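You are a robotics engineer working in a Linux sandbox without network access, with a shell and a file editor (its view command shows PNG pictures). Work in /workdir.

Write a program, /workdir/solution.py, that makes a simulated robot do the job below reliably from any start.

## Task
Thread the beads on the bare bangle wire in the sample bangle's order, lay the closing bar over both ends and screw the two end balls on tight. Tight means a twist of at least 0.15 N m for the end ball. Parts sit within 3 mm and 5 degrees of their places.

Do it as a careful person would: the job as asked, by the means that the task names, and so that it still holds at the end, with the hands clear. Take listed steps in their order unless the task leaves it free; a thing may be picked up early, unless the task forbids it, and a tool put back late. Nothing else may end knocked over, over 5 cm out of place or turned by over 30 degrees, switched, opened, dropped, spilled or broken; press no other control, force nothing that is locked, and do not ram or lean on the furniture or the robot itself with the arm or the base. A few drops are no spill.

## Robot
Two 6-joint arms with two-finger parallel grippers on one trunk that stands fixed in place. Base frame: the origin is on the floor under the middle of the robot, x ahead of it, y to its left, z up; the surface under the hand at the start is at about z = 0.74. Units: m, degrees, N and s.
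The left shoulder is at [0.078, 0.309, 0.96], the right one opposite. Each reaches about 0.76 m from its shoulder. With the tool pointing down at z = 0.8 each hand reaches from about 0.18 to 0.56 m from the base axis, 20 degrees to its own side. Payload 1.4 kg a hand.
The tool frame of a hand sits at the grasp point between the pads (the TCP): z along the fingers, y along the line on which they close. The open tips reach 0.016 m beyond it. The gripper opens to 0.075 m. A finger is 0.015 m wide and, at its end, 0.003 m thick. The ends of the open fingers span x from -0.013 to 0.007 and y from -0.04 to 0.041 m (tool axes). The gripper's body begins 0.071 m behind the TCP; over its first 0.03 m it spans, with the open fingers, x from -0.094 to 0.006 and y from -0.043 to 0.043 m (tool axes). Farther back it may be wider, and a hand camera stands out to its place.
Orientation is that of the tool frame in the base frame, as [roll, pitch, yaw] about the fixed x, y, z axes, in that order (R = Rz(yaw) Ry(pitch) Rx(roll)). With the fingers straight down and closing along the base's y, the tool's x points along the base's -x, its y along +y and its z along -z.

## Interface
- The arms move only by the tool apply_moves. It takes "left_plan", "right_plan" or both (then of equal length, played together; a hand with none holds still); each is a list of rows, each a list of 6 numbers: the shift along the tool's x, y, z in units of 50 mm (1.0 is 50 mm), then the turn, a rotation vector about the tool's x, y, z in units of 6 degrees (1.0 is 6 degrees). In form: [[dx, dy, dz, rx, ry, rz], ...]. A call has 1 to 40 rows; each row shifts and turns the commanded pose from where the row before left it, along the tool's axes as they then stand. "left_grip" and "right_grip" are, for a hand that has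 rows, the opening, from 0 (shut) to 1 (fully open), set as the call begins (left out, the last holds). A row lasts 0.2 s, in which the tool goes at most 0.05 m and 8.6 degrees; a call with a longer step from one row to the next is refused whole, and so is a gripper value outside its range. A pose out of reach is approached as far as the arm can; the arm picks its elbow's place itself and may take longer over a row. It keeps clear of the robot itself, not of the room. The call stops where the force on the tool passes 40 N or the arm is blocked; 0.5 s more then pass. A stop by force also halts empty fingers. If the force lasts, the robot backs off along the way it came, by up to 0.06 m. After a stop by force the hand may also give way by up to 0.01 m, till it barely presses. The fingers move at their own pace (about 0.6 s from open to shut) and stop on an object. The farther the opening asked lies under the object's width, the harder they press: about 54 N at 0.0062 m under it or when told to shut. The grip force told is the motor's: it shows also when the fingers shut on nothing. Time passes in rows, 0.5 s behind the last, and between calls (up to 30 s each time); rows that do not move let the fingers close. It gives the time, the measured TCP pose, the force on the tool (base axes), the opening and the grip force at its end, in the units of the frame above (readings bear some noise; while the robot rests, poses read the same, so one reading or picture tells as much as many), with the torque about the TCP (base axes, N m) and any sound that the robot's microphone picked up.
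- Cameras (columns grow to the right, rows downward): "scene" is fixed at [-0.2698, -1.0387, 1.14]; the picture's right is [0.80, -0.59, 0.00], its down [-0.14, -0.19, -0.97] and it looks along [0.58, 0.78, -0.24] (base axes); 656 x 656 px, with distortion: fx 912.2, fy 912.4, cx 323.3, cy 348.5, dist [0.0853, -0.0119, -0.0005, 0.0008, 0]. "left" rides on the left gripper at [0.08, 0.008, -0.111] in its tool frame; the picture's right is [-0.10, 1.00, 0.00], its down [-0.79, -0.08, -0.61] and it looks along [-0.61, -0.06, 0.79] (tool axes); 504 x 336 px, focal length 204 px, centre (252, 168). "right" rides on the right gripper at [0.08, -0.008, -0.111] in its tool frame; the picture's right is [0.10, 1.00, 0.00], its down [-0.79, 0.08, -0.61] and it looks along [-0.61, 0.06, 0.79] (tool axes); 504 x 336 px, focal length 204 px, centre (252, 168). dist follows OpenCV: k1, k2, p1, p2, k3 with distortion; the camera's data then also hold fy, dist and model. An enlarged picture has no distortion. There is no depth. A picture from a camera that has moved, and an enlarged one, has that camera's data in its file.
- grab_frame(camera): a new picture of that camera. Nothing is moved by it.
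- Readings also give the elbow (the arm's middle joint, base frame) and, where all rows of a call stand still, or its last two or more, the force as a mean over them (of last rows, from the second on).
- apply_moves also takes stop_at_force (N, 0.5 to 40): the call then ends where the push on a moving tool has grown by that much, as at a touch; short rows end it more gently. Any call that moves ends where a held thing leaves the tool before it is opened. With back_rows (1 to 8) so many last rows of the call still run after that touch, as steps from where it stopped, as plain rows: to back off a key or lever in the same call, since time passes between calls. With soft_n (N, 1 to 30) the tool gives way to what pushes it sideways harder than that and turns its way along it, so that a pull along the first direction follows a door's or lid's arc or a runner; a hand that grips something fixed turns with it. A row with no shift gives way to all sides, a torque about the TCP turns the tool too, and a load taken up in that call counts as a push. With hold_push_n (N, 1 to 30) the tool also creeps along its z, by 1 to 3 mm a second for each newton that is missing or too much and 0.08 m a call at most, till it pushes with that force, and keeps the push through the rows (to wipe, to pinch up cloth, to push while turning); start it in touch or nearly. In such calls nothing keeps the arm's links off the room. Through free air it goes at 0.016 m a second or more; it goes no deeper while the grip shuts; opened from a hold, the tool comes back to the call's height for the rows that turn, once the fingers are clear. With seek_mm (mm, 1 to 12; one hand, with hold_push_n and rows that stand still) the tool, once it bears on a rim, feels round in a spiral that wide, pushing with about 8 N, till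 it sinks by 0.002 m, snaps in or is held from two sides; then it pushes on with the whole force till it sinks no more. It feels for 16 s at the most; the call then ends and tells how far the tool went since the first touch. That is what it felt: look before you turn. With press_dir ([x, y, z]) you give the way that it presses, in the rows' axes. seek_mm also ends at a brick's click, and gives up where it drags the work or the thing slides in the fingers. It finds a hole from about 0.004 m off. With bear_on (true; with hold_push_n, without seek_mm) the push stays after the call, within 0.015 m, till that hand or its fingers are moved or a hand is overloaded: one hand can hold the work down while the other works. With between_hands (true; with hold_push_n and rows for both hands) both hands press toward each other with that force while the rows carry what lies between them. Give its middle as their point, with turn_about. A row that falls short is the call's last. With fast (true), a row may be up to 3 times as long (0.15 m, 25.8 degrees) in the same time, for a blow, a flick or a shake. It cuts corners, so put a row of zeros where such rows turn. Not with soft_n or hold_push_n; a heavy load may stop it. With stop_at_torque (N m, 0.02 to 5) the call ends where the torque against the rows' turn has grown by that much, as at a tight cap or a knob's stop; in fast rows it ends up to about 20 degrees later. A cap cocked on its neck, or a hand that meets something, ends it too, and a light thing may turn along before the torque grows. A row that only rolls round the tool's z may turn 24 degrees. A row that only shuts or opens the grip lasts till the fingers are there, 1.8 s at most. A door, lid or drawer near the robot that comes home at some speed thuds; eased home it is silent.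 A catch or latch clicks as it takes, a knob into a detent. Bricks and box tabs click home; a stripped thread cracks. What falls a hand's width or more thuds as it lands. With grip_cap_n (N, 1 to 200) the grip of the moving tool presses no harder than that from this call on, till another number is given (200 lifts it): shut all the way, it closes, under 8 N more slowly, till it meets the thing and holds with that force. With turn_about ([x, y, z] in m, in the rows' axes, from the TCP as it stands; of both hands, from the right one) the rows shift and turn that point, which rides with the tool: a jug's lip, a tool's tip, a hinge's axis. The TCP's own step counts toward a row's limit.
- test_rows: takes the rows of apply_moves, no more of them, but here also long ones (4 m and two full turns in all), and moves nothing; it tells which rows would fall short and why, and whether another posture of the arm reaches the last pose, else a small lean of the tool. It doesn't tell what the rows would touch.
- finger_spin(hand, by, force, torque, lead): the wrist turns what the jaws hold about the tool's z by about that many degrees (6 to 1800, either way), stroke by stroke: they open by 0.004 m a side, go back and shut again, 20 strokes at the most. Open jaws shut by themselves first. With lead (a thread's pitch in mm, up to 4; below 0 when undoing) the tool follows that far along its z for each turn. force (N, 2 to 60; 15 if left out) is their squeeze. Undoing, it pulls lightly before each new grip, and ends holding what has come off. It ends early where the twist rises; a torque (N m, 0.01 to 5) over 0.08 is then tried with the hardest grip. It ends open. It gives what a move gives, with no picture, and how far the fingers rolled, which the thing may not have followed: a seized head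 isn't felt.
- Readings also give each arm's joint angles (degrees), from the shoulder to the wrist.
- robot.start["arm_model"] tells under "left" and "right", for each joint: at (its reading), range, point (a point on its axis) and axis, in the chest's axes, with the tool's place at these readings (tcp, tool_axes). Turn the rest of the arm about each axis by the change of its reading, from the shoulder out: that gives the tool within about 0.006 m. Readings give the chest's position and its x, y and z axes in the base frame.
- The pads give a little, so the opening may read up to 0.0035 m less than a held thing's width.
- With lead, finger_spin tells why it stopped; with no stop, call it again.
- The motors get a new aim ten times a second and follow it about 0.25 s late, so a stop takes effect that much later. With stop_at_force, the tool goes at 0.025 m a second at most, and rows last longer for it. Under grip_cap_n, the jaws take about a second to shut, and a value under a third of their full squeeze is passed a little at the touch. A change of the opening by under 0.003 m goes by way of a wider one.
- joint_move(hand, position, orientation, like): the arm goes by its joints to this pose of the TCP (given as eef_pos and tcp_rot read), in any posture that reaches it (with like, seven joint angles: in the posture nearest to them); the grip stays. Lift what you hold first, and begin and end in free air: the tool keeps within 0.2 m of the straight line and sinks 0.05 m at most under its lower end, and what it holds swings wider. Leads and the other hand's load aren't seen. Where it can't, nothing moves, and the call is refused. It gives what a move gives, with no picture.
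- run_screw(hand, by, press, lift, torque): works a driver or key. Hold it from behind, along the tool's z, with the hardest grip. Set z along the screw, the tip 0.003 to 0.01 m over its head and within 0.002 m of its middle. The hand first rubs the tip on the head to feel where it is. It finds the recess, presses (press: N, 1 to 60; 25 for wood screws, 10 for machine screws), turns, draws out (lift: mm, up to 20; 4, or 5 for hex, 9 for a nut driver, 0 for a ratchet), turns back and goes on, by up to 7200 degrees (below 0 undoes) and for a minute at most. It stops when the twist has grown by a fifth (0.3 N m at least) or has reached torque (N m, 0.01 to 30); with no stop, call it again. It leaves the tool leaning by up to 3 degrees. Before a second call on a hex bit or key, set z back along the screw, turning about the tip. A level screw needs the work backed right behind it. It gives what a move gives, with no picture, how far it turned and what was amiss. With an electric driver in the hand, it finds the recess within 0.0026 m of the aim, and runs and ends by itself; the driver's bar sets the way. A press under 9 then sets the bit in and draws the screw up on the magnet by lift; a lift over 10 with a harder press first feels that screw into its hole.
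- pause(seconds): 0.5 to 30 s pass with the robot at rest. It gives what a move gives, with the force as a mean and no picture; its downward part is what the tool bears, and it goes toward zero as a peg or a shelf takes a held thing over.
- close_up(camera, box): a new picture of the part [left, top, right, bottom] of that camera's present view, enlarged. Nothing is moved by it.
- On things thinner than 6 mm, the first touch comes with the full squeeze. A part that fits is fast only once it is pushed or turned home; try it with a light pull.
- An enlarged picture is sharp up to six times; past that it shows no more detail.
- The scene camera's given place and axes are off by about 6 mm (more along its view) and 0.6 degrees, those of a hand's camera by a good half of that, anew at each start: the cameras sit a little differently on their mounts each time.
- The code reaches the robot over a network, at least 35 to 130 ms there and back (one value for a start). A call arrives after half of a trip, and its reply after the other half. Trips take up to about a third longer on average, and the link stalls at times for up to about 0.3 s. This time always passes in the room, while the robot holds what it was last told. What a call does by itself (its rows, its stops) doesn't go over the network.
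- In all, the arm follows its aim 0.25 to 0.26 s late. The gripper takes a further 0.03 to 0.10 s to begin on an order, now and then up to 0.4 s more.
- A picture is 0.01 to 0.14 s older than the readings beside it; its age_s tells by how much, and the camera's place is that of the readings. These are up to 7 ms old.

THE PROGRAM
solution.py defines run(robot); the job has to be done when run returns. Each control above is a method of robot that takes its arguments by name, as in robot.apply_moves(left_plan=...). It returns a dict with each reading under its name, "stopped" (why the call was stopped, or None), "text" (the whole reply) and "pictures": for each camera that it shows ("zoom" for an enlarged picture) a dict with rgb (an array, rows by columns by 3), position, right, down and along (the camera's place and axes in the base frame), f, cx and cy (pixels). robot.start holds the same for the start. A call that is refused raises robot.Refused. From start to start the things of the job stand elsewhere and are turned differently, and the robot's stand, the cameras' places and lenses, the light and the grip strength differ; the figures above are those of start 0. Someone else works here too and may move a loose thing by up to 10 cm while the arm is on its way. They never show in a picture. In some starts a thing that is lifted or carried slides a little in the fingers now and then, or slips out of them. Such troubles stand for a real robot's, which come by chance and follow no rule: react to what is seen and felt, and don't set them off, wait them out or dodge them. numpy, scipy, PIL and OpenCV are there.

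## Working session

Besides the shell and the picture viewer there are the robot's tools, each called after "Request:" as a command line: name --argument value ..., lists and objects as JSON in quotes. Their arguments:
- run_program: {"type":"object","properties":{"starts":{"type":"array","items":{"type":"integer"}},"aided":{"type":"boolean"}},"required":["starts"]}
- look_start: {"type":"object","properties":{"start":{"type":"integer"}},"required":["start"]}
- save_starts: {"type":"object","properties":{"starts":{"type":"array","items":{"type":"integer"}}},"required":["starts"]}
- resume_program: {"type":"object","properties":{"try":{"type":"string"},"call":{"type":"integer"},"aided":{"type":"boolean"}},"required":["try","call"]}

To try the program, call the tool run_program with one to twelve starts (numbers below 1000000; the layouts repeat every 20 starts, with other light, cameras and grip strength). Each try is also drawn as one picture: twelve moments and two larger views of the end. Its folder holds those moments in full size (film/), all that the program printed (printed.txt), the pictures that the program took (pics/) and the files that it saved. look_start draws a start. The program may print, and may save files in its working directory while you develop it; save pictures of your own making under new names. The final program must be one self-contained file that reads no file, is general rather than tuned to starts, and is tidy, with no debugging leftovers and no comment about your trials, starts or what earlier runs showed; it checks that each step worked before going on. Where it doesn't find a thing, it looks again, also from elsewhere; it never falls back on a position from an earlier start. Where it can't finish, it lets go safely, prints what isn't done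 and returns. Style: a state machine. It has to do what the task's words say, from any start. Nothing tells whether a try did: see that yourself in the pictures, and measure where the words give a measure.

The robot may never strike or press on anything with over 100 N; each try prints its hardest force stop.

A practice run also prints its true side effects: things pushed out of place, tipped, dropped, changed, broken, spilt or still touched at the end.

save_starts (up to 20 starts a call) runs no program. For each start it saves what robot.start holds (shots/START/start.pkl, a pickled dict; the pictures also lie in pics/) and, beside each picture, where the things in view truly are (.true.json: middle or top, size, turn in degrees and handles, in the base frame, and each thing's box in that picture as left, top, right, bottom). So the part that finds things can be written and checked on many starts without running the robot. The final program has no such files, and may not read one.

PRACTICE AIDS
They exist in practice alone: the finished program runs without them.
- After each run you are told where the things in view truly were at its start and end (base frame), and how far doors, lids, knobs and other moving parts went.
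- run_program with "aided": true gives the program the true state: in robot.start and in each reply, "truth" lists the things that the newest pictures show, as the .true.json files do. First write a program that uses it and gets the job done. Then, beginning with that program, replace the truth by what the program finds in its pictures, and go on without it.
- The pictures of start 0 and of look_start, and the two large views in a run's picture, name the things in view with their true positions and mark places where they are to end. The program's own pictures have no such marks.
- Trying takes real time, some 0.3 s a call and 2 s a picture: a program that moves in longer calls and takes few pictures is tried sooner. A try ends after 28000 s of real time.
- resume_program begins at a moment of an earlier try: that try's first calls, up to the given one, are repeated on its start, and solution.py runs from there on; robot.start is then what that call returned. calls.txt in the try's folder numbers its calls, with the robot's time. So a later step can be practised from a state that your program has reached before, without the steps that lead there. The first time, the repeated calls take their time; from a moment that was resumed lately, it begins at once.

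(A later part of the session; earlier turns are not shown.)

```bash
cd /workdir && ls && wc -l src/*.py && cat src/00_base.py src/10_kin.py src/20_view.py
```

```text
an1.py
an10.py
an11.py
an12.py
an13.py
an14.py
an15.py
an2.py
an3.py
an4.py
an5.py
an6.py
an7.py
an8.py
an9.py
build.py
core.py
dev.py
exp.py
exp_screw.py
kin.py
lg.py
mont.py
pics
runs
shots
show.py
solution.py
src
start0
tmp
vis.py
   90 src/00_base.py
   81 src/10_kin.py
   94 src/20_view.py
   99 src/30_round.py
  151 src/35_shape.py
  107 src/40_calib.py
  136 src/45_layout.py
  102 src/50_arm.py
   19 src/60_survey.py
  879 total
"""Make a bangle like the sample: thread the beads, lay the closing bar, screw on the end balls."""
import itertools
from dataclasses import dataclass, field

import cv2
import numpy as np
from scipy.optimize import least_squares
from scipy.spatial.transform import Rotation

# Sizes of the parts and of the work place (m).
TABLE_Z = 0.74
BOARD_HEIGHT = 0.007
RADIUS = 0.008
BEAD_HEIGHT = 0.012
BALL_HEIGHT = 0.015
WIRE_RADIUS = 0.002
WIRE_SPAN = 0.072
WIRE_TOP_Z = TABLE_Z + 0.127
BAR_SIZE = np.array([0.092, 0.016, 0.005])
BAR_REST_Z = TABLE_Z + 0.0185
UP = np.array([0.0, 0.0, 1.0])


class Trouble(Exception):
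    """A step did not work out."""


# ---------------------------------------------------------------- geometry

def unit(v):
    v = np.asarray(v, float)
    return v / np.linalg.norm(v, axis=-1, keepdims=True)


def norm(v):
    return np.linalg.norm(v, axis=-1)


def turn(vector):
    return Rotation.from_rotvec(vector).as_matrix()


def turn_vector(matrix):
    return Rotation.from_matrix(matrix).as_rotvec()


def pose(rotation, position):
    out = np.eye(4)
    out[:3, :3], out[:3, 3] = rotation, position
    return out


def shifted(frame, shift):
    return pose(frame[:3, :3], frame[:3, 3] + shift)


def place(frame, points):
    """Points given in a frame, in the axes that the frame is given in."""
    return np.asarray(points) @ frame[:3, :3].T + frame[:3, 3]


def local(frame, points):
    return (np.asarray(points) - frame[:3, 3]) @ frame[:3, :3]


def tool_rotation(yaw, pitch, roll=0.0):
    """Fingers straight down, then swung out by pitch toward the heading yaw (degrees)."""
    return Rotation.from_euler('ZYZ', [yaw, 180 - pitch, roll], degrees=True).as_matrix()


def pose_with(rotation, tool_point, position):
    """The tool pose that puts a point of the tool at a position."""
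    return pose(rotation, np.asarray(position) - rotation @ tool_point)


def heading(v):
    return float(np.degrees(np.arctan2(v[1], v[0])))


def level(degrees):
    a = np.radians(degrees)
    return np.stack([np.cos(a), np.sin(a), np.zeros_like(a)], -1)


def wrap(degrees, period=360.0):
    return (degrees + period / 2) % period - period / 2


def circle(n):
    return level(np.arange(n) * 360.0 / n)[:, :2]
# ---------------------------------------------------------------- arms

JOINTS = [0, 1, 3, 4, 5, 6]
HAND_MASS_POINT = np.array([-0.0445, 0.0, -0.12])


class Chain:
    """Kinematics of one arm, and how the true hand and camera lie off the readings.

    errors: joint offsets (6), sag of the three pitch joints (3), shift of the arm's foot (3),
    turn (3) and shift (3) of the camera on its mount.
    """
    USUAL_ERRORS = np.r_[np.zeros(6), np.radians([0.7, 0.5, 2.0]), np.zeros(9)]
    ERROR_SCALE = np.r_[np.radians([0.5, 0.6, 0.6, 3, 3, 3]), np.radians([0.7, 1, 2]), 0.01, 0.004, 0.008,
                        np.radians([0.3] * 3), 0.004, 0.004, 0.008]

    def __init__(self, start, side):
        model, chest = start['arm_model'][side], np.array(start['chest position'])
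        self.side = side
        self.zero = np.radians(model['at'])[JOINTS]
        self.limits = np.radians(model['range'])[JOINTS]
        self.points = np.array(model['point'])[JOINTS] + chest
        self.axes = unit(np.array(model['axis'])[JOINTS])
        self.tool = pose(Rotation.from_matrix(np.transpose(model['tool_axes'])).as_matrix(), model['tcp'] + chest)
        self.foot = self.points[0]
        self.given_mount = np.linalg.inv(self.read_pose(start)) @ camera_pose(start['pictures'][side])
        self.errors = self.USUAL_ERRORS.copy()
        self.table_tone = np.zeros(3)

    def read_pose(self, reading):
        rotation = Rotation.from_euler('xyz', reading[self.side + '_tcp_rot'], degrees=True)
        return pose(rotation.as_matrix(), reading[self.side + '_eef_pos'])

    def read_joints(self, reading):
        seed = np.radians(reading[self.side + '_joint angles'])[JOINTS]
        return self.solve(self.read_pose(reading), seed, self.nominal, margin=-0.05)[0]

    def links(self, q):
        """The tool pose, and each joint's axis and a point on it."""
        frame, axes, points = np.eye(4), np.empty((6, 3)), np.empty((6, 3))
        for i, rotation in enumerate(turn(self.axes * (q - self.zero)[:, None])):
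            axes[i], points[i] = frame[:3, :3] @ self.axes[i], place(frame, self.points[i])
            frame = frame @ pose(rotation, self.points[i] - rotation @ self.points[i])
        return frame @ self.tool, axes, points

    def nominal(self, q):
        return self.links(q)[0]

    def jacobian(self, q, tool_point=(0.0, 0.0, 0.0)):
        tool, axes, points = self.links(q)
        return np.vstack([np.cross(axes, place(tool, tool_point) - points).T, axes.T])

    def true(self, q):
        bent = q + self.errors[:6]
        bent[1:4] -= self.errors[6:9] * (self.jacobian(q, HAND_MASS_POINT)[2, 1:4] + [0.35, 0.25, 0.05])
        return shifted(self.nominal(bent), self.errors[9:12])

    @property
    def mount(self):
        return self.given_mount @ pose(turn(self.errors[12:15]), self.errors[15:18])

    def solve(self, goal, seed, forward=None, margin=0.0):
        """Joint angles for a true tool pose, and by how much they miss it."""
        forward, q = forward or self.true, seed.copy()
        weights = np.array([1, 1, 1, 0.2, 0.2, 0.2])
        for _ in range(25):
            now = forward(q)
            miss = weights * np.r_[goal[:3, 3] - now[:3, 3], turn_vector(goal[:3, :3] @ now[:3, :3].T)]
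            if norm(miss) < 3e-6:
                break
            jac = weights[:, None] * self.jacobian(q)
            step = np.linalg.solve(jac.T @ jac + 2e-5 * np.eye(6), jac.T @ miss)
            step *= min(1.0, 0.4 / np.abs(step).max())
            q = np.clip(q + step, self.limits[:, 0] + margin, self.limits[:, 1] - margin)
        return q, norm(miss)


def finger_corners(opening, side):
    """The corners of one finger (tool axes)."""
    outline = [(0.007, 0.016, 0.003), (-0.006, 0.016, 0.003), (-0.075, -0.06, 0.0055), (0.007, -0.06, 0.0055)]
    return np.array([[x, side * (opening / 2 + t), z] for x, z, thick in outline for t in (0, thick)])
# ---------------------------------------------------------------- pictures

def camera_pose(picture):
    axes = np.transpose([picture['right'], picture['down'], picture['along']])
    return pose(Rotation.from_matrix(axes).as_matrix(), picture['position'])


class View:
    """A picture with its pinhole camera."""

    def __init__(self, rgb, focal, centre, frame):
        self.rgb, self.focal, self.centre, self.frame = rgb, focal, np.asarray(centre, float), frame

    @property
    def eye(self):
        return self.frame[:3, 3]

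    @property
    def matrix(self):
        return np.array([[self.focal, 0, self.centre[0]], [0, self.focal, self.centre[1]], [0, 0, 1]])

    def project(self, points):
        p = local(self.frame, points)
        return self.centre + self.focal * p[..., :2] / np.maximum(p[..., 2:], 1e-4)

    def ray(self, pixels):
        xy = (np.asarray(pixels, float) - self.centre) / self.focal
        return unit(np.concatenate([xy, np.ones_like(xy[..., :1])], -1)) @ self.frame[:3, :3].T

    def on_level(self, pixels, z):
        return meet_level(self.eye, self.ray(pixels), z)

    def pixels(self, step=1):
        rows, columns = self.rgb.shape[:2]
        return np.stack(np.meshgrid(np.arange(0.0, columns, step), np.arange(0.0, rows, step)), -1)

    def shows(self, points, margin=0.0):
        pixels = self.project(points)
        return np.all((pixels >= margin) & (pixels <= np.array(self.rgb.shape[1::-1]) - 1 - margin), -1)

    def covered(self, bodies, margin):
        """The mask of convex bodies, each given by its corners, with a margin in pixels."""
        mask = np.zeros(self.rgb.shape[:2], np.uint8)
        for corners in bodies:
            hull = cv2.convexHull(np.clip(self.project(corners), -2e4, 2e4).astype(np.int32))
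            cv2.polylines(cv2.fillConvexPoly(mask, hull, 1), [hull], True, 1, 2 * margin)
        return mask

    def facing(self, point, pixel_size, half):
        """The part round a point, as an upright camera aimed at it would see it: balls are circles there."""
        along = unit(point - self.eye)
        right = unit(np.cross(along, UP + [1e-3, 0, 0]))
        frame = pose(np.transpose([right, np.cross(along, right), along]), self.eye)
        out = View(None, norm(point - self.eye) / pixel_size, [half, half], frame)
        shrink = self.focal / out.focal
        source = cv2.GaussianBlur(self.rgb, (0, 0), 0.45 * shrink) if shrink > 1.3 else self.rgb
        warp = self.matrix @ self.frame[:3, :3].T @ frame[:3, :3] @ np.linalg.inv(out.matrix)
        out.rgb = cv2.warpPerspective(source, warp, (2 * half + 1,) * 2, borderMode=cv2.BORDER_REPLICATE,
                                      flags=cv2.INTER_CUBIC | cv2.WARP_INVERSE_MAP)
        return out


class HandView(View):
    """A picture of a hand's camera, which keeps the joint angles it was taken at."""

    def __init__(self, picture, chain, joints):
        super().__init__(picture['rgb'], picture['f'], [picture['cx'] - 0.5, picture['cy'] - 0.5], None)
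        self.chain, self.joints = chain, joints
        self.put(chain.true(joints))

    def put(self, tool):
        self.tool, self.frame = tool, tool @ self.chain.mount

    @property
    def table_tone(self):
        return self.chain.table_tone


def meet_level(eye, rays, z):
    return eye + rays * (z - eye[..., 2:]) / np.minimum(rays[..., 2:], -1e-3)


def sample(image, pixels):
    pixels = np.asarray(pixels, np.float32)
    flat = pixels.reshape(-1, pixels.shape[-2], 2)
    out = cv2.remap(image, flat[..., 0], flat[..., 1], cv2.INTER_LINEAR, borderMode=cv2.BORDER_REPLICATE)
    return out.reshape(pixels.shape[:-1] + image.shape[2:])


def tones(rgb, blur=0.7):
    """Lightness, redness and blueness on a log scale, where exposure and colour cast are mere offsets."""
    logs = np.log(cv2.GaussianBlur(rgb.astype(np.float32), (0, 0), blur) + 12)
    red, green, blue = np.moveaxis(logs, -1, 0)
    return np.dstack([(red + green + blue) / 3, 2 * (red - green), 2 * blue - red - green])
```

```bash
cd /workdir && cat src/30_round.py src/35_shape.py
```

```text
# ---------------------------------------------------------------- beads and balls in pictures

# Redness and blueness of each kind of round part against the table's.
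PALETTE = {'white': (-0.06, 0.19), 'teal': (-1.84, 1.09), 'pink': (1.12, 0.24), 'yellow': (0.27, -2.13),
           'purple': (0.64, 1.44), 'red': (2.31, -0.69), 'orange': (1.31, -1.86), 'blue': (-1.12, 2.04),
           'ball': (0.28, -1.32)}


@dataclass(eq=False)
class Sighting:
    """A round thing in one picture."""
    view: View
    ray: np.ndarray
    distance: float
    roundness: float
    kind: str
    free: float

    def at(self, z=TABLE_Z + RADIUS):
        return meet_level(self.view.eye, self.view.frame[:3, :3] @ self.ray, z)


def colour_of(tone):
    """The palette's name for a tone that is given against the table's, or None."""
    misses = {name: norm(tone[1:] - np.array(hue)) / (0.13 + 0.3 * norm(hue)) for name, hue in PALETTE.items()}
    name = min(misses, key=misses.get)
    return name if misses[name] < 1 else None


def kind_of(inside):
    """The kind of round part with these tones. A gold ball gleams, a yellow bead does not."""
    tone = np.median(inside, 0)
    name = colour_of(tone)
    if name in ('yellow', 'ball'):
        gleam = inside[inside[:, 0] >= np.percentile(inside[:, 0], 98.5)].mean(0) - tone
        return 'ball' if gleam[0] + 0.5 * (tone[2] + 1.7) > 0.42 else 'yellow'
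    return None if name == 'white' and tone[0] < -0.8 else name


def is_ground(tone):
    """Whether tones, given against the table's, are those of the table or of a beading board."""
    return (np.abs(tone[..., 1]) < 0.25) & (np.abs(tone[..., 2]) < 0.62) & (tone[..., 0] > -1.25)


def round_spots(view, floor=0.12):
    """Places on the table where a bead-sized disc stands out from all that is round it."""
    middle = view.on_level(np.array(view.rgb.shape[1::-1]) / 2, TABLE_Z)
    size = RADIUS * view.focal / norm(middle - view.eye)
    step = max(2, int(size / 6))
    pixels = view.pixels(step)
    points = view.on_level(pixels, TABLE_Z + RADIUS)
    rays = unit(points - view.eye)
    across = unit(np.cross(rays, view.frame[:3, 1]))
    a, b = (view.project(points + RADIUS * e) - pixels for e in (across, np.cross(rays, across)))
    image = tones(view.rgb, max(0.8, size / 12))
    steps = [norm(sample(image, pixels + 0.7 * (a * c + b * s)) - sample(image, pixels + 1.25 * (a * c + b * s)))
             for c, s in circle(20)]
    score = np.sort(steps, 0)[2:9].mean(0)
    score[(points[..., 0] < 0.13) | (points[..., 0] > 0.92) | (np.abs(points[..., 1]) > 0.75)] = 0
    peaks = (score > floor) & (score == cv2.dilate(score, np.ones((7, 7), np.uint8)))
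    return sorted(zip(score[peaks], points[peaks]), key=lambda spot: -spot[0])


def fit_round(view, point):
    """Fit the outline of the bead-sized ball that lies about at a point."""
    radius = 32.0
    patch = view.facing(point, RADIUS / radius, 60)
    image = tones(patch.rgb, max(1.0, 0.5 * patch.focal / view.focal))
    spokes = circle(72)
    centre = patch.centre.copy()
    design = np.c_[spokes, np.ones(len(spokes))]
    for reach in (9, 4):
        radii = radius + np.arange(-reach, reach + 0.1, 0.5)
        along = centre + spokes[:, None] * radii[:, None]
        best = norm(sample(image, along + spokes[:, None]) - sample(image, along - spokes[:, None])).argmax(1)
        edge, found = centre + spokes * radii[best, None], (best > 0) & (best < len(radii) - 1)
        for scale in (4, 2, 1.5, 1, 1, 1):
            miss = norm(edge - centre) - radius
            weight = found / (1 + (miss / scale) ** 2) + 1e-6
            step = np.linalg.lstsq(design * weight[:, None], miss * weight, rcond=None)[0]
            centre, radius = centre + step[:2], radius + step[2]
    inside = image[norm(patch.pixels() - np.clip(centre, 30, 90)) < 26] - view.table_tone
    ring = sample(image, centre + 46 * spokes) - view.table_tone
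    return Sighting(view, patch.ray(centre) @ view.frame[:3, :3], RADIUS * patch.focal / max(radius, 1.0),
                    np.mean(found & (np.abs(miss) < 2)), kind_of(inside), np.mean(is_ground(ring)))


def sight_round_parts(view):
    """The beads and balls that a picture shows on the table."""
    out = []
    for contrast, point in round_spots(view):
        size = RADIUS * view.focal / local(view.frame, point)[2]
        if size < 4.2 or not view.shows(point, 1.2 * size) or any(norm(s.at() - point) < 0.01 for s in out):
            continue
        seen = fit_round(view, point)
        if (seen.kind and seen.roundness > 0.42 and seen.free > 0.6 and (seen.kind == 'white' or contrast > 0.5)
                and 0.8 < seen.distance / norm(point - view.eye) < 1.35):
            out.append(seen)
    return out
# ---------------------------------------------------------------- exact shapes in close pictures

@dataclass(eq=False)
class Shape:
    """Points on the edges of a body, each with its direction and the normals of the two faces that meet there."""
    points: np.ndarray
    tangents: np.ndarray
    normals: np.ndarray
    sharp: np.ndarray

    @classmethod
    def of(cls, edges):
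        columns = [np.broadcast_arrays(points, tangent, first, second, sharp) for points, tangent, first, second, sharp
                   in edges]
        points, tangents, first, second, sharp = (np.concatenate(c) for c in zip(*columns))
        return cls(points, unit(tangents), np.stack([first, second], 1), sharp[:, 0])

    def seen_from(self, eye):
        front = np.einsum('nij,nj->ni', self.normals, eye - self.points) > 0
        return np.where(self.sharp, front.any(1), front[:, 0] != front[:, 1])


def rim(radius, centre, normal):
    """The edge of an upright hole."""
    out = level(np.arange(0, 360, 10))
    return centre + radius * out, np.cross(UP, out), normal, normal, True


def lathe(profile, sharp):
    """The edges of a turned body. The profile gives radius and height in mm, from the bottom up."""
    out = level(np.arange(0, 360, 6))
    before, after = (level(np.arange(0, 360, 6) + half) for half in (-3, 3))
    profile = np.array(profile) / 1000
    runs = np.diff(profile, axis=0)
    edges = []
    for i, ((r, h), (dr, dh)) in enumerate(zip(profile, runs)):
        if i:
            below = runs[i - 1, 1] * out - runs[i - 1, 0] * UP
            edges.append((r * out + h * UP, np.cross(UP, out), below, dh * out - dr * UP, i in sharp))
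        count = round(dh / (0.09 * profile[:, 0].max()))
        for t in (np.arange(count) + 0.5) / max(count, 1):
            edges.append(((r + t * dr) * out + (h + t * dh) * UP, dr * out + dh * UP,
                          dh * before - dr * UP, dh * after - dr * UP, False))
    return edges


def cuboid(size):
    edges = []
    for along, first, second in (np.roll(np.eye(3), k, 0) for k in range(3)):
        steps = np.arange(0.001, size @ along, 0.0015 if size @ along > 0.03 else 0.0007)[:, None] - size @ along / 2
        for a, b in itertools.product((first, -first), (second, -second)):
            edges.append(((a + b) * size / 2 + steps * along, along, a, b, True))
    return edges


BEAD = Shape.of(lathe([(0, -6), (6.08, -6), (7.35, -4), (7.85, -1.7), (7.85, 1.7), (7.35, 4), (6.08, 6), (0, 6)], (1, 6))
                + [rim(0.00345, side * 0.006 * UP, side * UP) for side in (-1, 1)])
BALL = Shape.of(lathe([(0, -7.5), (5.58, -7.5), (7.3, -5.1), (7.95, -2), (7.95, 1.75), (6.8, 5.3), (4.15, 7.5),
                       (0, 7.5)], (1,)) + [rim(0.003, -0.0075 * UP, -UP)])
BAR_HOLES = np.outer([-0.5, 0.5], [WIRE_SPAN, 0, 0])
BAR = Shape.of(cuboid(BAR_SIZE) + [rim(0.0032, hole + UP * BAR_SIZE / 2, UP) for hole in BAR_HOLES])
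WIRE_END = Shape.of(lathe([(1.97, -12), (1.97, -5.9), (1.95, -0.8), (0.7, 0), (0, 0)], (1,)))


@dataclass(eq=False)
class Fit:
    """Where one picture shows a body, and the share of its edges that the picture bears out."""
    frame: np.ndarray
    support: float
    view: View

    @property
    def position(self):
        return self.frame[:3, 3]

    @property
    def axis(self):
        return self.frame[:3, 2]


class Edges:
    """The edges that a picture shows round a point."""

    def __init__(self, view, point, reach, pixel_size=0.0001, in_front=()):
        self.view, self.pixel_size = view, pixel_size
        self.patch = view.facing(point, pixel_size, int(reach / pixel_size))
        self.hidden = self.patch.covered(in_front, int(0.001 / pixel_size))
        image = tones(self.patch.rgb, max(1.2, 0.7 * self.patch.focal / view.focal)) * np.float32([1, 0.4, 0.4])
        self.slopes = [cv2.Sobel(image, -1, *order, scale=1 / 8) for order in ((1, 0), (0, 1))]
        self.maps = None

    def outline(self, shape, frame):
        """The visible edge points of a body: in space, in the patch, and their normals in the patch."""
        seen = shape.seen_from(local(frame, self.view.eye))
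        points, tangents = place(frame, shape.points[seen]), shape.tangents[seen] @ frame[:3, :3].T
        free = sample(self.hidden, self.patch.project(points)) == 0
        points, tangents = points[free], tangents[free]
        pixels = self.patch.project(points)
        along = unit(self.patch.project(points + 1e-5 * tangents) - pixels + 1e-12)
        return points, pixels, along[:, ::-1] * [1, -1]

    @staticmethod
    def strength(across, along):
        return np.maximum(across - along, 0) / (across + 0.012)

    def search(self, shape, frame, reach, slack=2):
        """The body shifted across the line of sight to where its outline matches best, and the match."""
        if self.maps is None:
            gx, gy = self.slopes
            slopes = [norm(gx * c + gy * s) for c, s in np.float32(circle(24)[:12])]
            self.maps = [cv2.blur(cv2.dilate(self.strength(slopes[k], slopes[k - 6]), None, iterations=slack), (3, 3))
                         for k in range(12)]
        _, pixels, normals = self.outline(shape, frame)
        span = int(reach / self.pixel_size)
        score = np.zeros((2 * span + 1,) * 2, np.float32)
        bins = np.round(np.arctan2(normals[:, 1], normals[:, 0]) * 12 / np.pi).astype(int) % 12
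        for (u, v), k in zip(np.clip(np.round(pixels).astype(int), span, len(self.maps[0]) - span - 1), bins):
            score += self.maps[k][v - span:v + span + 1, u - span:u + span + 1]
        _, best, _, where = cv2.minMaxLoc(score)
        scale = norm(frame[:3, 3] - self.view.eye) / self.patch.focal
        return shifted(frame, self.patch.frame[:3, :2] @ (np.array(where) - span) * scale), best / max(len(bins), 1)

    def misses(self, shape, frame, reach):
        """How far, in pixels, the picture's edges lie off the outline, how clear they are, and the derivatives."""
        points, pixels, normals = self.outline(shape, frame)
        if len(points) < 8:
            return np.zeros(1), np.zeros(1), np.zeros((1, 6))
        offsets = np.arange(-reach, reach + 0.1, 0.25)
        gx, gy = (sample(s, pixels[:, None] + normals[:, None] * offsets[:, None]) for s in self.slopes)
        c, s = normals.T[..., None, None]
        across, along = cv2.blur(norm(gx * c + gy * s), (5, 1)), norm(gy * c - gx * s)
        rows, best = np.arange(len(points)), across.argmax(1)
        clear = self.strength(across[rows, best], along[rows, best]) * (best > 0) * (best < len(offsets) - 1)
        pull = normals @ self.patch.frame[:3, :2].T
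        sight = (points - self.view.eye) / local(self.patch.frame, points)[:, 2:]
        pull = pull - np.sum(pull * sight, 1, keepdims=True) * self.patch.frame[:3, 2]
        pull *= self.patch.focal / local(self.patch.frame, points)[:, 2:]
        return offsets[best], clear, np.c_[pull, np.cross(points - frame[:3, 3], pull)]

    def fit(self, shape, frame, depth=0.01, tilt=0.01, spin=0.01):
        """Move the body till its outline lies on the picture's edges. The rest says how far off it may be."""
        sight, axis, moved = unit(frame[:3, 3] - self.view.eye), frame[:3, 2], np.zeros(6)
        prior = np.diag([1e4] * 3 + [np.radians(tilt) ** -2] * 3)
        prior[:3, :3] += np.outer(sight, sight) / depth ** 2
        prior[3:, 3:] += np.outer(axis, axis) * (np.radians(spin) ** -2 - np.radians(tilt) ** -2)
        for reach, scale in ((7, 4), (6, 3), (4, 2), (3, 1.2), (3, 0.8), (3, 0.8)):
            miss, clear, slope = self.misses(shape, frame, reach)
            weighted = slope.T * clear / (1 + (miss / scale) ** 2)
            step = np.linalg.solve(weighted @ slope + prior, weighted @ miss - prior @ moved)
            frame, moved = pose(turn(step[3:]) @ frame[:3, :3], frame[:3, 3] + step[:3]), moved + step
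        return Fit(frame, float(np.mean((clear > 0.25) & (np.abs(miss) < 1.3))), self.view)
```

```bash
cd /workdir && cat src/40_calib.py src/45_layout.py
```

```text
# ---------------------------------------------------------------- calibration

def fingertips(opening):
    """The points of the two fingers that stand out farthest in the hand's picture (tool axes)."""
    return np.array([[0.0065, side * (opening / 2 + 0.0017), 0.015] for side in (-1, 1)])


def measure_table_tone(views):
    found = []
    for view in views:
        points = view.on_level(view.pixels(4), TABLE_Z)
        image = tones(view.rgb)[::4, ::4][(np.abs(points[..., 0] - 0.52) < 0.28) & (np.abs(points[..., 1]) < 0.45)]
        if len(image) > 100:
            found.append(np.median(image[image[:, 0] >= np.median(image[:, 0])], 0))
    return np.median(found, 0)


def sight_fingertip(views, tip):
    """The ray to a fingertip in the camera's axes. It is what stays dark in all pictures."""
    mount = views[0].chain.given_mount
    in_tool = [View(v.rgb, v.focal, v.centre, mount) for v in views]
    patches = [v.facing(tip, 0.0001, 130) for v in in_tool if v.shows(tip, 15)]
    grey = np.percentile([p.rgb.max(2) for p in patches], 75, axis=0)
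    dark = grey < (np.percentile(grey, 1) + np.percentile(grey, 70)) / 2
    _, labels, stats, _ = cv2.connectedComponentsWithStats(dark.astype(np.uint8))
    rows, columns = np.nonzero(labels == 1 + stats[1:, cv2.CC_STAT_AREA].argmax())
    return patches[0].ray([columns[rows < rows.min() + 12].mean(), rows.min()]) @ mount[:3, :3]


def group_sightings(sightings, gate):
    """Sightings of one and the same thing, the nearest first."""
    groups = []
    for seen in sorted(sightings, key=lambda s: s.distance):
        def miss(group):
            point = local(seen.view.frame, group[0].at())
            return norm(np.cross(point, seen.ray))
        same = min((g for g in groups if g[0].kind == seen.kind), key=miss, default=None)
        if same and miss(same) < gate:
            same.append(seen)
        else:
            groups.append([seen])
    return groups


def rest_height(group):
    """Height of a round part's middle, by whether the table or a grey board shows round it."""
    view, point = group[0].view, group[0].at()
    ring = np.c_[point[:2] + 0.012 * circle(36), np.full(36, TABLE_Z + 0.004)]
    ring = ring[norm(np.cross(ring - point, unit(point - view.eye))) > 1.25 * RADIUS]
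    on_board = np.mean(sample(tones(view.rgb), view.project(ring))[:, 2] - view.table_tone[2] > 0.2) > 0.2
    return TABLE_Z + on_board * BOARD_HEIGHT + (BALL_HEIGHT if group[0].kind == 'ball' else BEAD_HEIGHT) / 2


def calibrate(views, sightings, opening):
    """Fit both arms' errors so that all pictures agree on where the beads and the fingertips are."""
    chains = list(dict.fromkeys(v.chain for v in views))
    tips = fingertips(opening)
    tip_rays = [np.array([sight_fingertip([v for v in views if v.chain is c], t) for t in tips]) for c in chains]
    stations = {}
    for view in views:
        stations.setdefault((view.chain, view.joints.tobytes()), []).append(view)
    size = len(chains) * len(Chain.ERROR_SCALE)

    def apply(x):
        for chain, part in zip(chains, np.split(x[:size], len(chains))):
            chain.errors = Chain.USUAL_ERRORS + part * Chain.ERROR_SCALE
        for same in stations.values():
            tool = same[0].chain.true(same[0].joints)
            for each in same:
                each.put(tool)
        tip_miss = [unit(local(c.mount, tips)) - rays for c, rays in zip(chains, tip_rays)]
        return np.r_[x[:size], np.ravel(tip_miss) / 0.0007]

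    def softened(miss):
        length = norm(miss)[:, None] + 1e-9
        return (miss / length * np.sqrt(4 * np.log1p(length ** 2 / 4))).ravel()

    clear = [s for s in sightings if s.kind != 'white' and s.roundness > 0.6 and s.free > 0.9]
    x = np.zeros(size)
    for gate in (0.09, 0.04, 0.02):
        apply(x)
        points = np.array([s.at() for s in clear])
        pairs = np.array([(i, j) for i, j in itertools.combinations(range(len(clear)), 2)
                          if clear[i].kind == clear[j].kind and norm(points[i] - points[j]) < gate])
        if len(pairs) < 20:
            raise Trouble('too few beads are in sight to check the cameras by')

        def pair_misses(y):
            prior = apply(y)
            at = np.array([s.at() for s in clear])
            return np.r_[prior, softened((at[pairs[:, 0]] - at[pairs[:, 1]]) / (gate / 8))]
        x = least_squares(pair_misses, x, max_nfev=8).x

    apply(x)
    groups = [g for g in group_sightings([s for s in sightings if s.roundness > 0.55 and s.free > 0.9], 0.009)
              if len(g) > 1]
    marks = np.array([g[0].at(rest_height(g)) for g in groups])
    seen = [s for g in groups for s in g]
    index = np.repeat(np.arange(len(groups)), [len(g) for g in groups])
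    rays = np.array([s.ray for s in seen])

    def ray_misses(y):
        prior, moves = apply(y), y[size:].reshape(-1, 3) / 1000
        frames = np.array([s.view.frame for s in seen])
        expected = np.einsum('ni,nij->nj', (marks + moves)[index] - frames[:, :3, 3], frames[:, :3, :3])
        return np.r_[prior, softened((unit(expected) - rays) / 0.0015), softened(moves[:, 2:] / 0.0005)]
    apply(least_squares(ray_misses, np.r_[x, np.zeros(marks.size)], max_nfev=12).x)
# ---------------------------------------------------------------- the things on the table

STAND_RADIUS = 0.05
STAND_TOP_Z = TABLE_Z + 0.012
BOARD_SIZE = np.array([0.22, 0.17])
# Middles of the beads on one side of a bangle, from the charm up: to the side and above the charm's middle.
BEAD_PLACES = np.array([(18.5, 6), (29, 14), (35, 25.5), (36, 38), (36, 50), (36, 62)]) / 1000
SAMPLE_CHARM_Z = TABLE_Z + 0.07


@dataclass(eq=False)
class Block:
    """An upright box with round corners, which the hands keep clear of."""
    middle: np.ndarray
    top: float
    size: tuple = (0.0, 0.0)
    yaw: float = 0.0
    radius: float = 0.0

    def beside(self, points):
        axes = level(np.array([self.yaw, self.yaw + 90]))
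        out = np.abs((points - self.middle) @ axes.T) - np.divide(self.size, 2)
        return norm(np.maximum(out, 0)) + np.minimum(out.max(-1), 0) - self.radius

    def gap(self, points):
        return np.maximum(self.beside(points), points[..., 2] - self.top)


class TopView:
    """The table from above, put together from the hands' pictures."""
    CELL = 0.002

    def __init__(self, views, opening):
        self.views = views
        self.tones = [tones(v.rgb) - np.float32(v.table_tone) for v in views]
        self.open = [1 - v.covered([place(v.tool, finger_corners(opening, s)) for s in (-1, 1)], 8) for v in views]

    def patches(self, test, z, share=0.6, smooth=3):
        """The patches on a level whose tones pass a test in most pictures, the largest first."""
        grid = np.stack(np.meshgrid(np.arange(0.16, 0.92, self.CELL), np.arange(-0.8, 0.8, self.CELL), z), -1)[:, :, 0]
        passed, shown = np.zeros((2,) + grid.shape[:2])
        for view, image, free in zip(self.views, self.tones, self.open):
            pixels = view.project(grid)
            weight = sample(free, pixels) * view.shows(grid)
            passed += weight * sample(test(image).astype(np.float32), pixels)
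            shown += weight
        mask = (passed > share * shown + 1e-3).astype(np.uint8)
        for operation in (cv2.MORPH_CLOSE, cv2.MORPH_OPEN):
            mask = cv2.morphologyEx(mask, operation, cv2.getStructuringElement(cv2.MORPH_ELLIPSE, (smooth, smooth)))
        outlines = cv2.findContours(mask, cv2.RETR_EXTERNAL, cv2.CHAIN_APPROX_SIMPLE)[0]
        blocks = []
        for outline in sorted(outlines, key=cv2.contourArea, reverse=True):
            middle, size, yaw = cv2.minAreaRect(grid[outline[:, 0, 1], outline[:, 0, 0], :2].astype(np.float32))
            blocks.append(Block(np.r_[middle, z], z, (max(size), min(size)), wrap(yaw + 90 * (size[1] > size[0]), 180)))
        return blocks

    def stand(self):
        for patch in self.patches(lambda t: (t[..., 1] < -0.8) & (np.abs(t[..., 2] - 0.6) < 0.7), STAND_TOP_Z, smooth=13):
            if np.abs(np.array(patch.size) - 2 * STAND_RADIUS).max() < 0.014 and abs(patch.middle[1]) < 0.35:
                return Block(patch.middle, STAND_TOP_Z, radius=STAND_RADIUS)
        return None

    def boards(self):
        patches = self.patches(lambda t: (t[..., 0] < -0.15) & (norm(t[..., 1:] - [-0.05, 0.42]) < 0.2),
                               TABLE_Z + BOARD_HEIGHT, 0.5, 11)
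        return [Block(p.middle, p.top, BOARD_SIZE, p.yaw) for p in patches
                if np.abs(p.size - BOARD_SIZE + 0.018).max() < 0.02]

    def cups(self):
        patches = self.patches(lambda t: norm(t[..., 1:]) > 0.7, TABLE_Z + 0.04, 0.8, 15)
        return [Block(p.middle, TABLE_Z + 0.11, (p.size[0] - p.size[1], 0), p.yaw, p.size[1] / 2) for p in patches
                if 0.04 < p.size[1] < 0.16 and abs(p.middle[1]) > 0.35]

    def bar(self):
        best = None
        for patch in self.patches(lambda t: (t[..., 2] < -0.55) | (t[..., 0] < -1.1), BAR_REST_Z, 0.5, 5):
            shown = [v for v in self.views if v.shows(patch.middle, 40)]
            if shown and 0.05 < patch.size[0] < 0.135 and patch.size[1] < 0.05:
                view = min(shown, key=lambda v: norm(v.eye - patch.middle))
                fit = find_bar(view, patch.middle, patch.yaw + np.arange(-15, 16, 3), 0.025, 0.0005)
                best = max(best or fit, fit, key=lambda f: f.support)
        return best.frame if best and best.support > 0.45 else None

    def sample_bangle(self):
        """The sample's frame (x toward its back board) and the colours on its two sides, from the charm up."""
        def spots(pairs):
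            return np.array([[0, side * y, z] for side in (1, -1) for y, z in pairs])
        beads = spots(BEAD_PLACES)
        signs = [(spots([(0, 0)]), lambda t: t[..., 1] > 0.7),
                 (spots([(0.01, 0.0705), (0.025, 0.0705), (0.036, 0.08)]), lambda t: t[..., 2] < -0.6),
                 (spots([(0.005, 0.028), (0.018, 0.033), (0.021, 0.043), (0.021, 0.053)]), is_charcoal),
                 (beads, lambda t: ~is_charcoal(t))]
        hearts = [p.middle for p in self.patches(signs[0][1], SAMPLE_CHARM_Z, 0.3, 1) if p.size[0] < 0.03]
        if not hearts:
            return None
        masks = [[cv2.GaussianBlur(test(image) * np.float32(free), (0, 0), 1.8) for _, test in signs]
                 for image, free in zip(self.tones, self.open)]

        def match(i, frames):
            points = [np.einsum('fij,nj->fni', frames[:, :3, :3], p) + frames[:, None, :3, 3] for p, _ in signs]
            return np.prod([(sample(m, self.views[i].project(p)) * self.views[i].shows(p)).mean(1) + 0.05
                            for m, p in zip(masks[i], points)], 0)

        def best(frames, indices):
            scores = sum(match(i, np.array(frames)) for i in indices)
            return frames[scores.argmax()], scores.max()

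        steps = np.arange(-0.006, 0.0061, 0.002)
        turns = turn(np.outer(np.radians(np.arange(-70, 71, 5)), UP))
        every = range(len(self.views))
        frame, _ = best([pose(r, heart) for heart in hearts for r in turns], every)
        frame, _ = best([pose(r, frame[:3, 3] + [x, y, 0]) for x in steps for y in steps for r in turns], every)
        readings = []
        for i, view in enumerate(self.views):
            exact, score = best([frame @ pose(np.eye(3), [0, y, z]) for y in steps / 1.5 for z in steps / 1.5], [i])
            pixels = view.project(place(exact, beads))
            if score > 0.1 and sample(self.open[i], pixels).all():
                readings.append(sample(self.tones[i], pixels))
        colours = [colour_of(tone) for tone in np.median(readings, 0)] if readings else [None]
        if not all(colours):
            return None
        colours = ['yellow' if c == 'ball' else c for c in colours]
        return frame, [colours[:len(BEAD_PLACES)], colours[len(BEAD_PLACES):]]


def is_charcoal(tone):
    return (tone[..., 0] < -0.65) & (norm(tone[..., 1:] - [0, 0.25]) < 0.5)


def find_bar(view, middle, yaws, reach, pixel_size):
    """Fit the closing bar, which lies flat near a place with one of these headings."""
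    edges = Edges(view, middle, reach + 0.056, pixel_size)
    frame, _ = max((edges.search(BAR, pose(turn(np.radians(yaw) * UP), middle), reach) for yaw in yaws),
                   key=lambda found: found[1])
    frame[:3, 3] = meet_level(view.eye, frame[:3, 3] - view.eye, middle[2])
    return edges.fit(BAR, frame, depth=0.005, spin=5)
```

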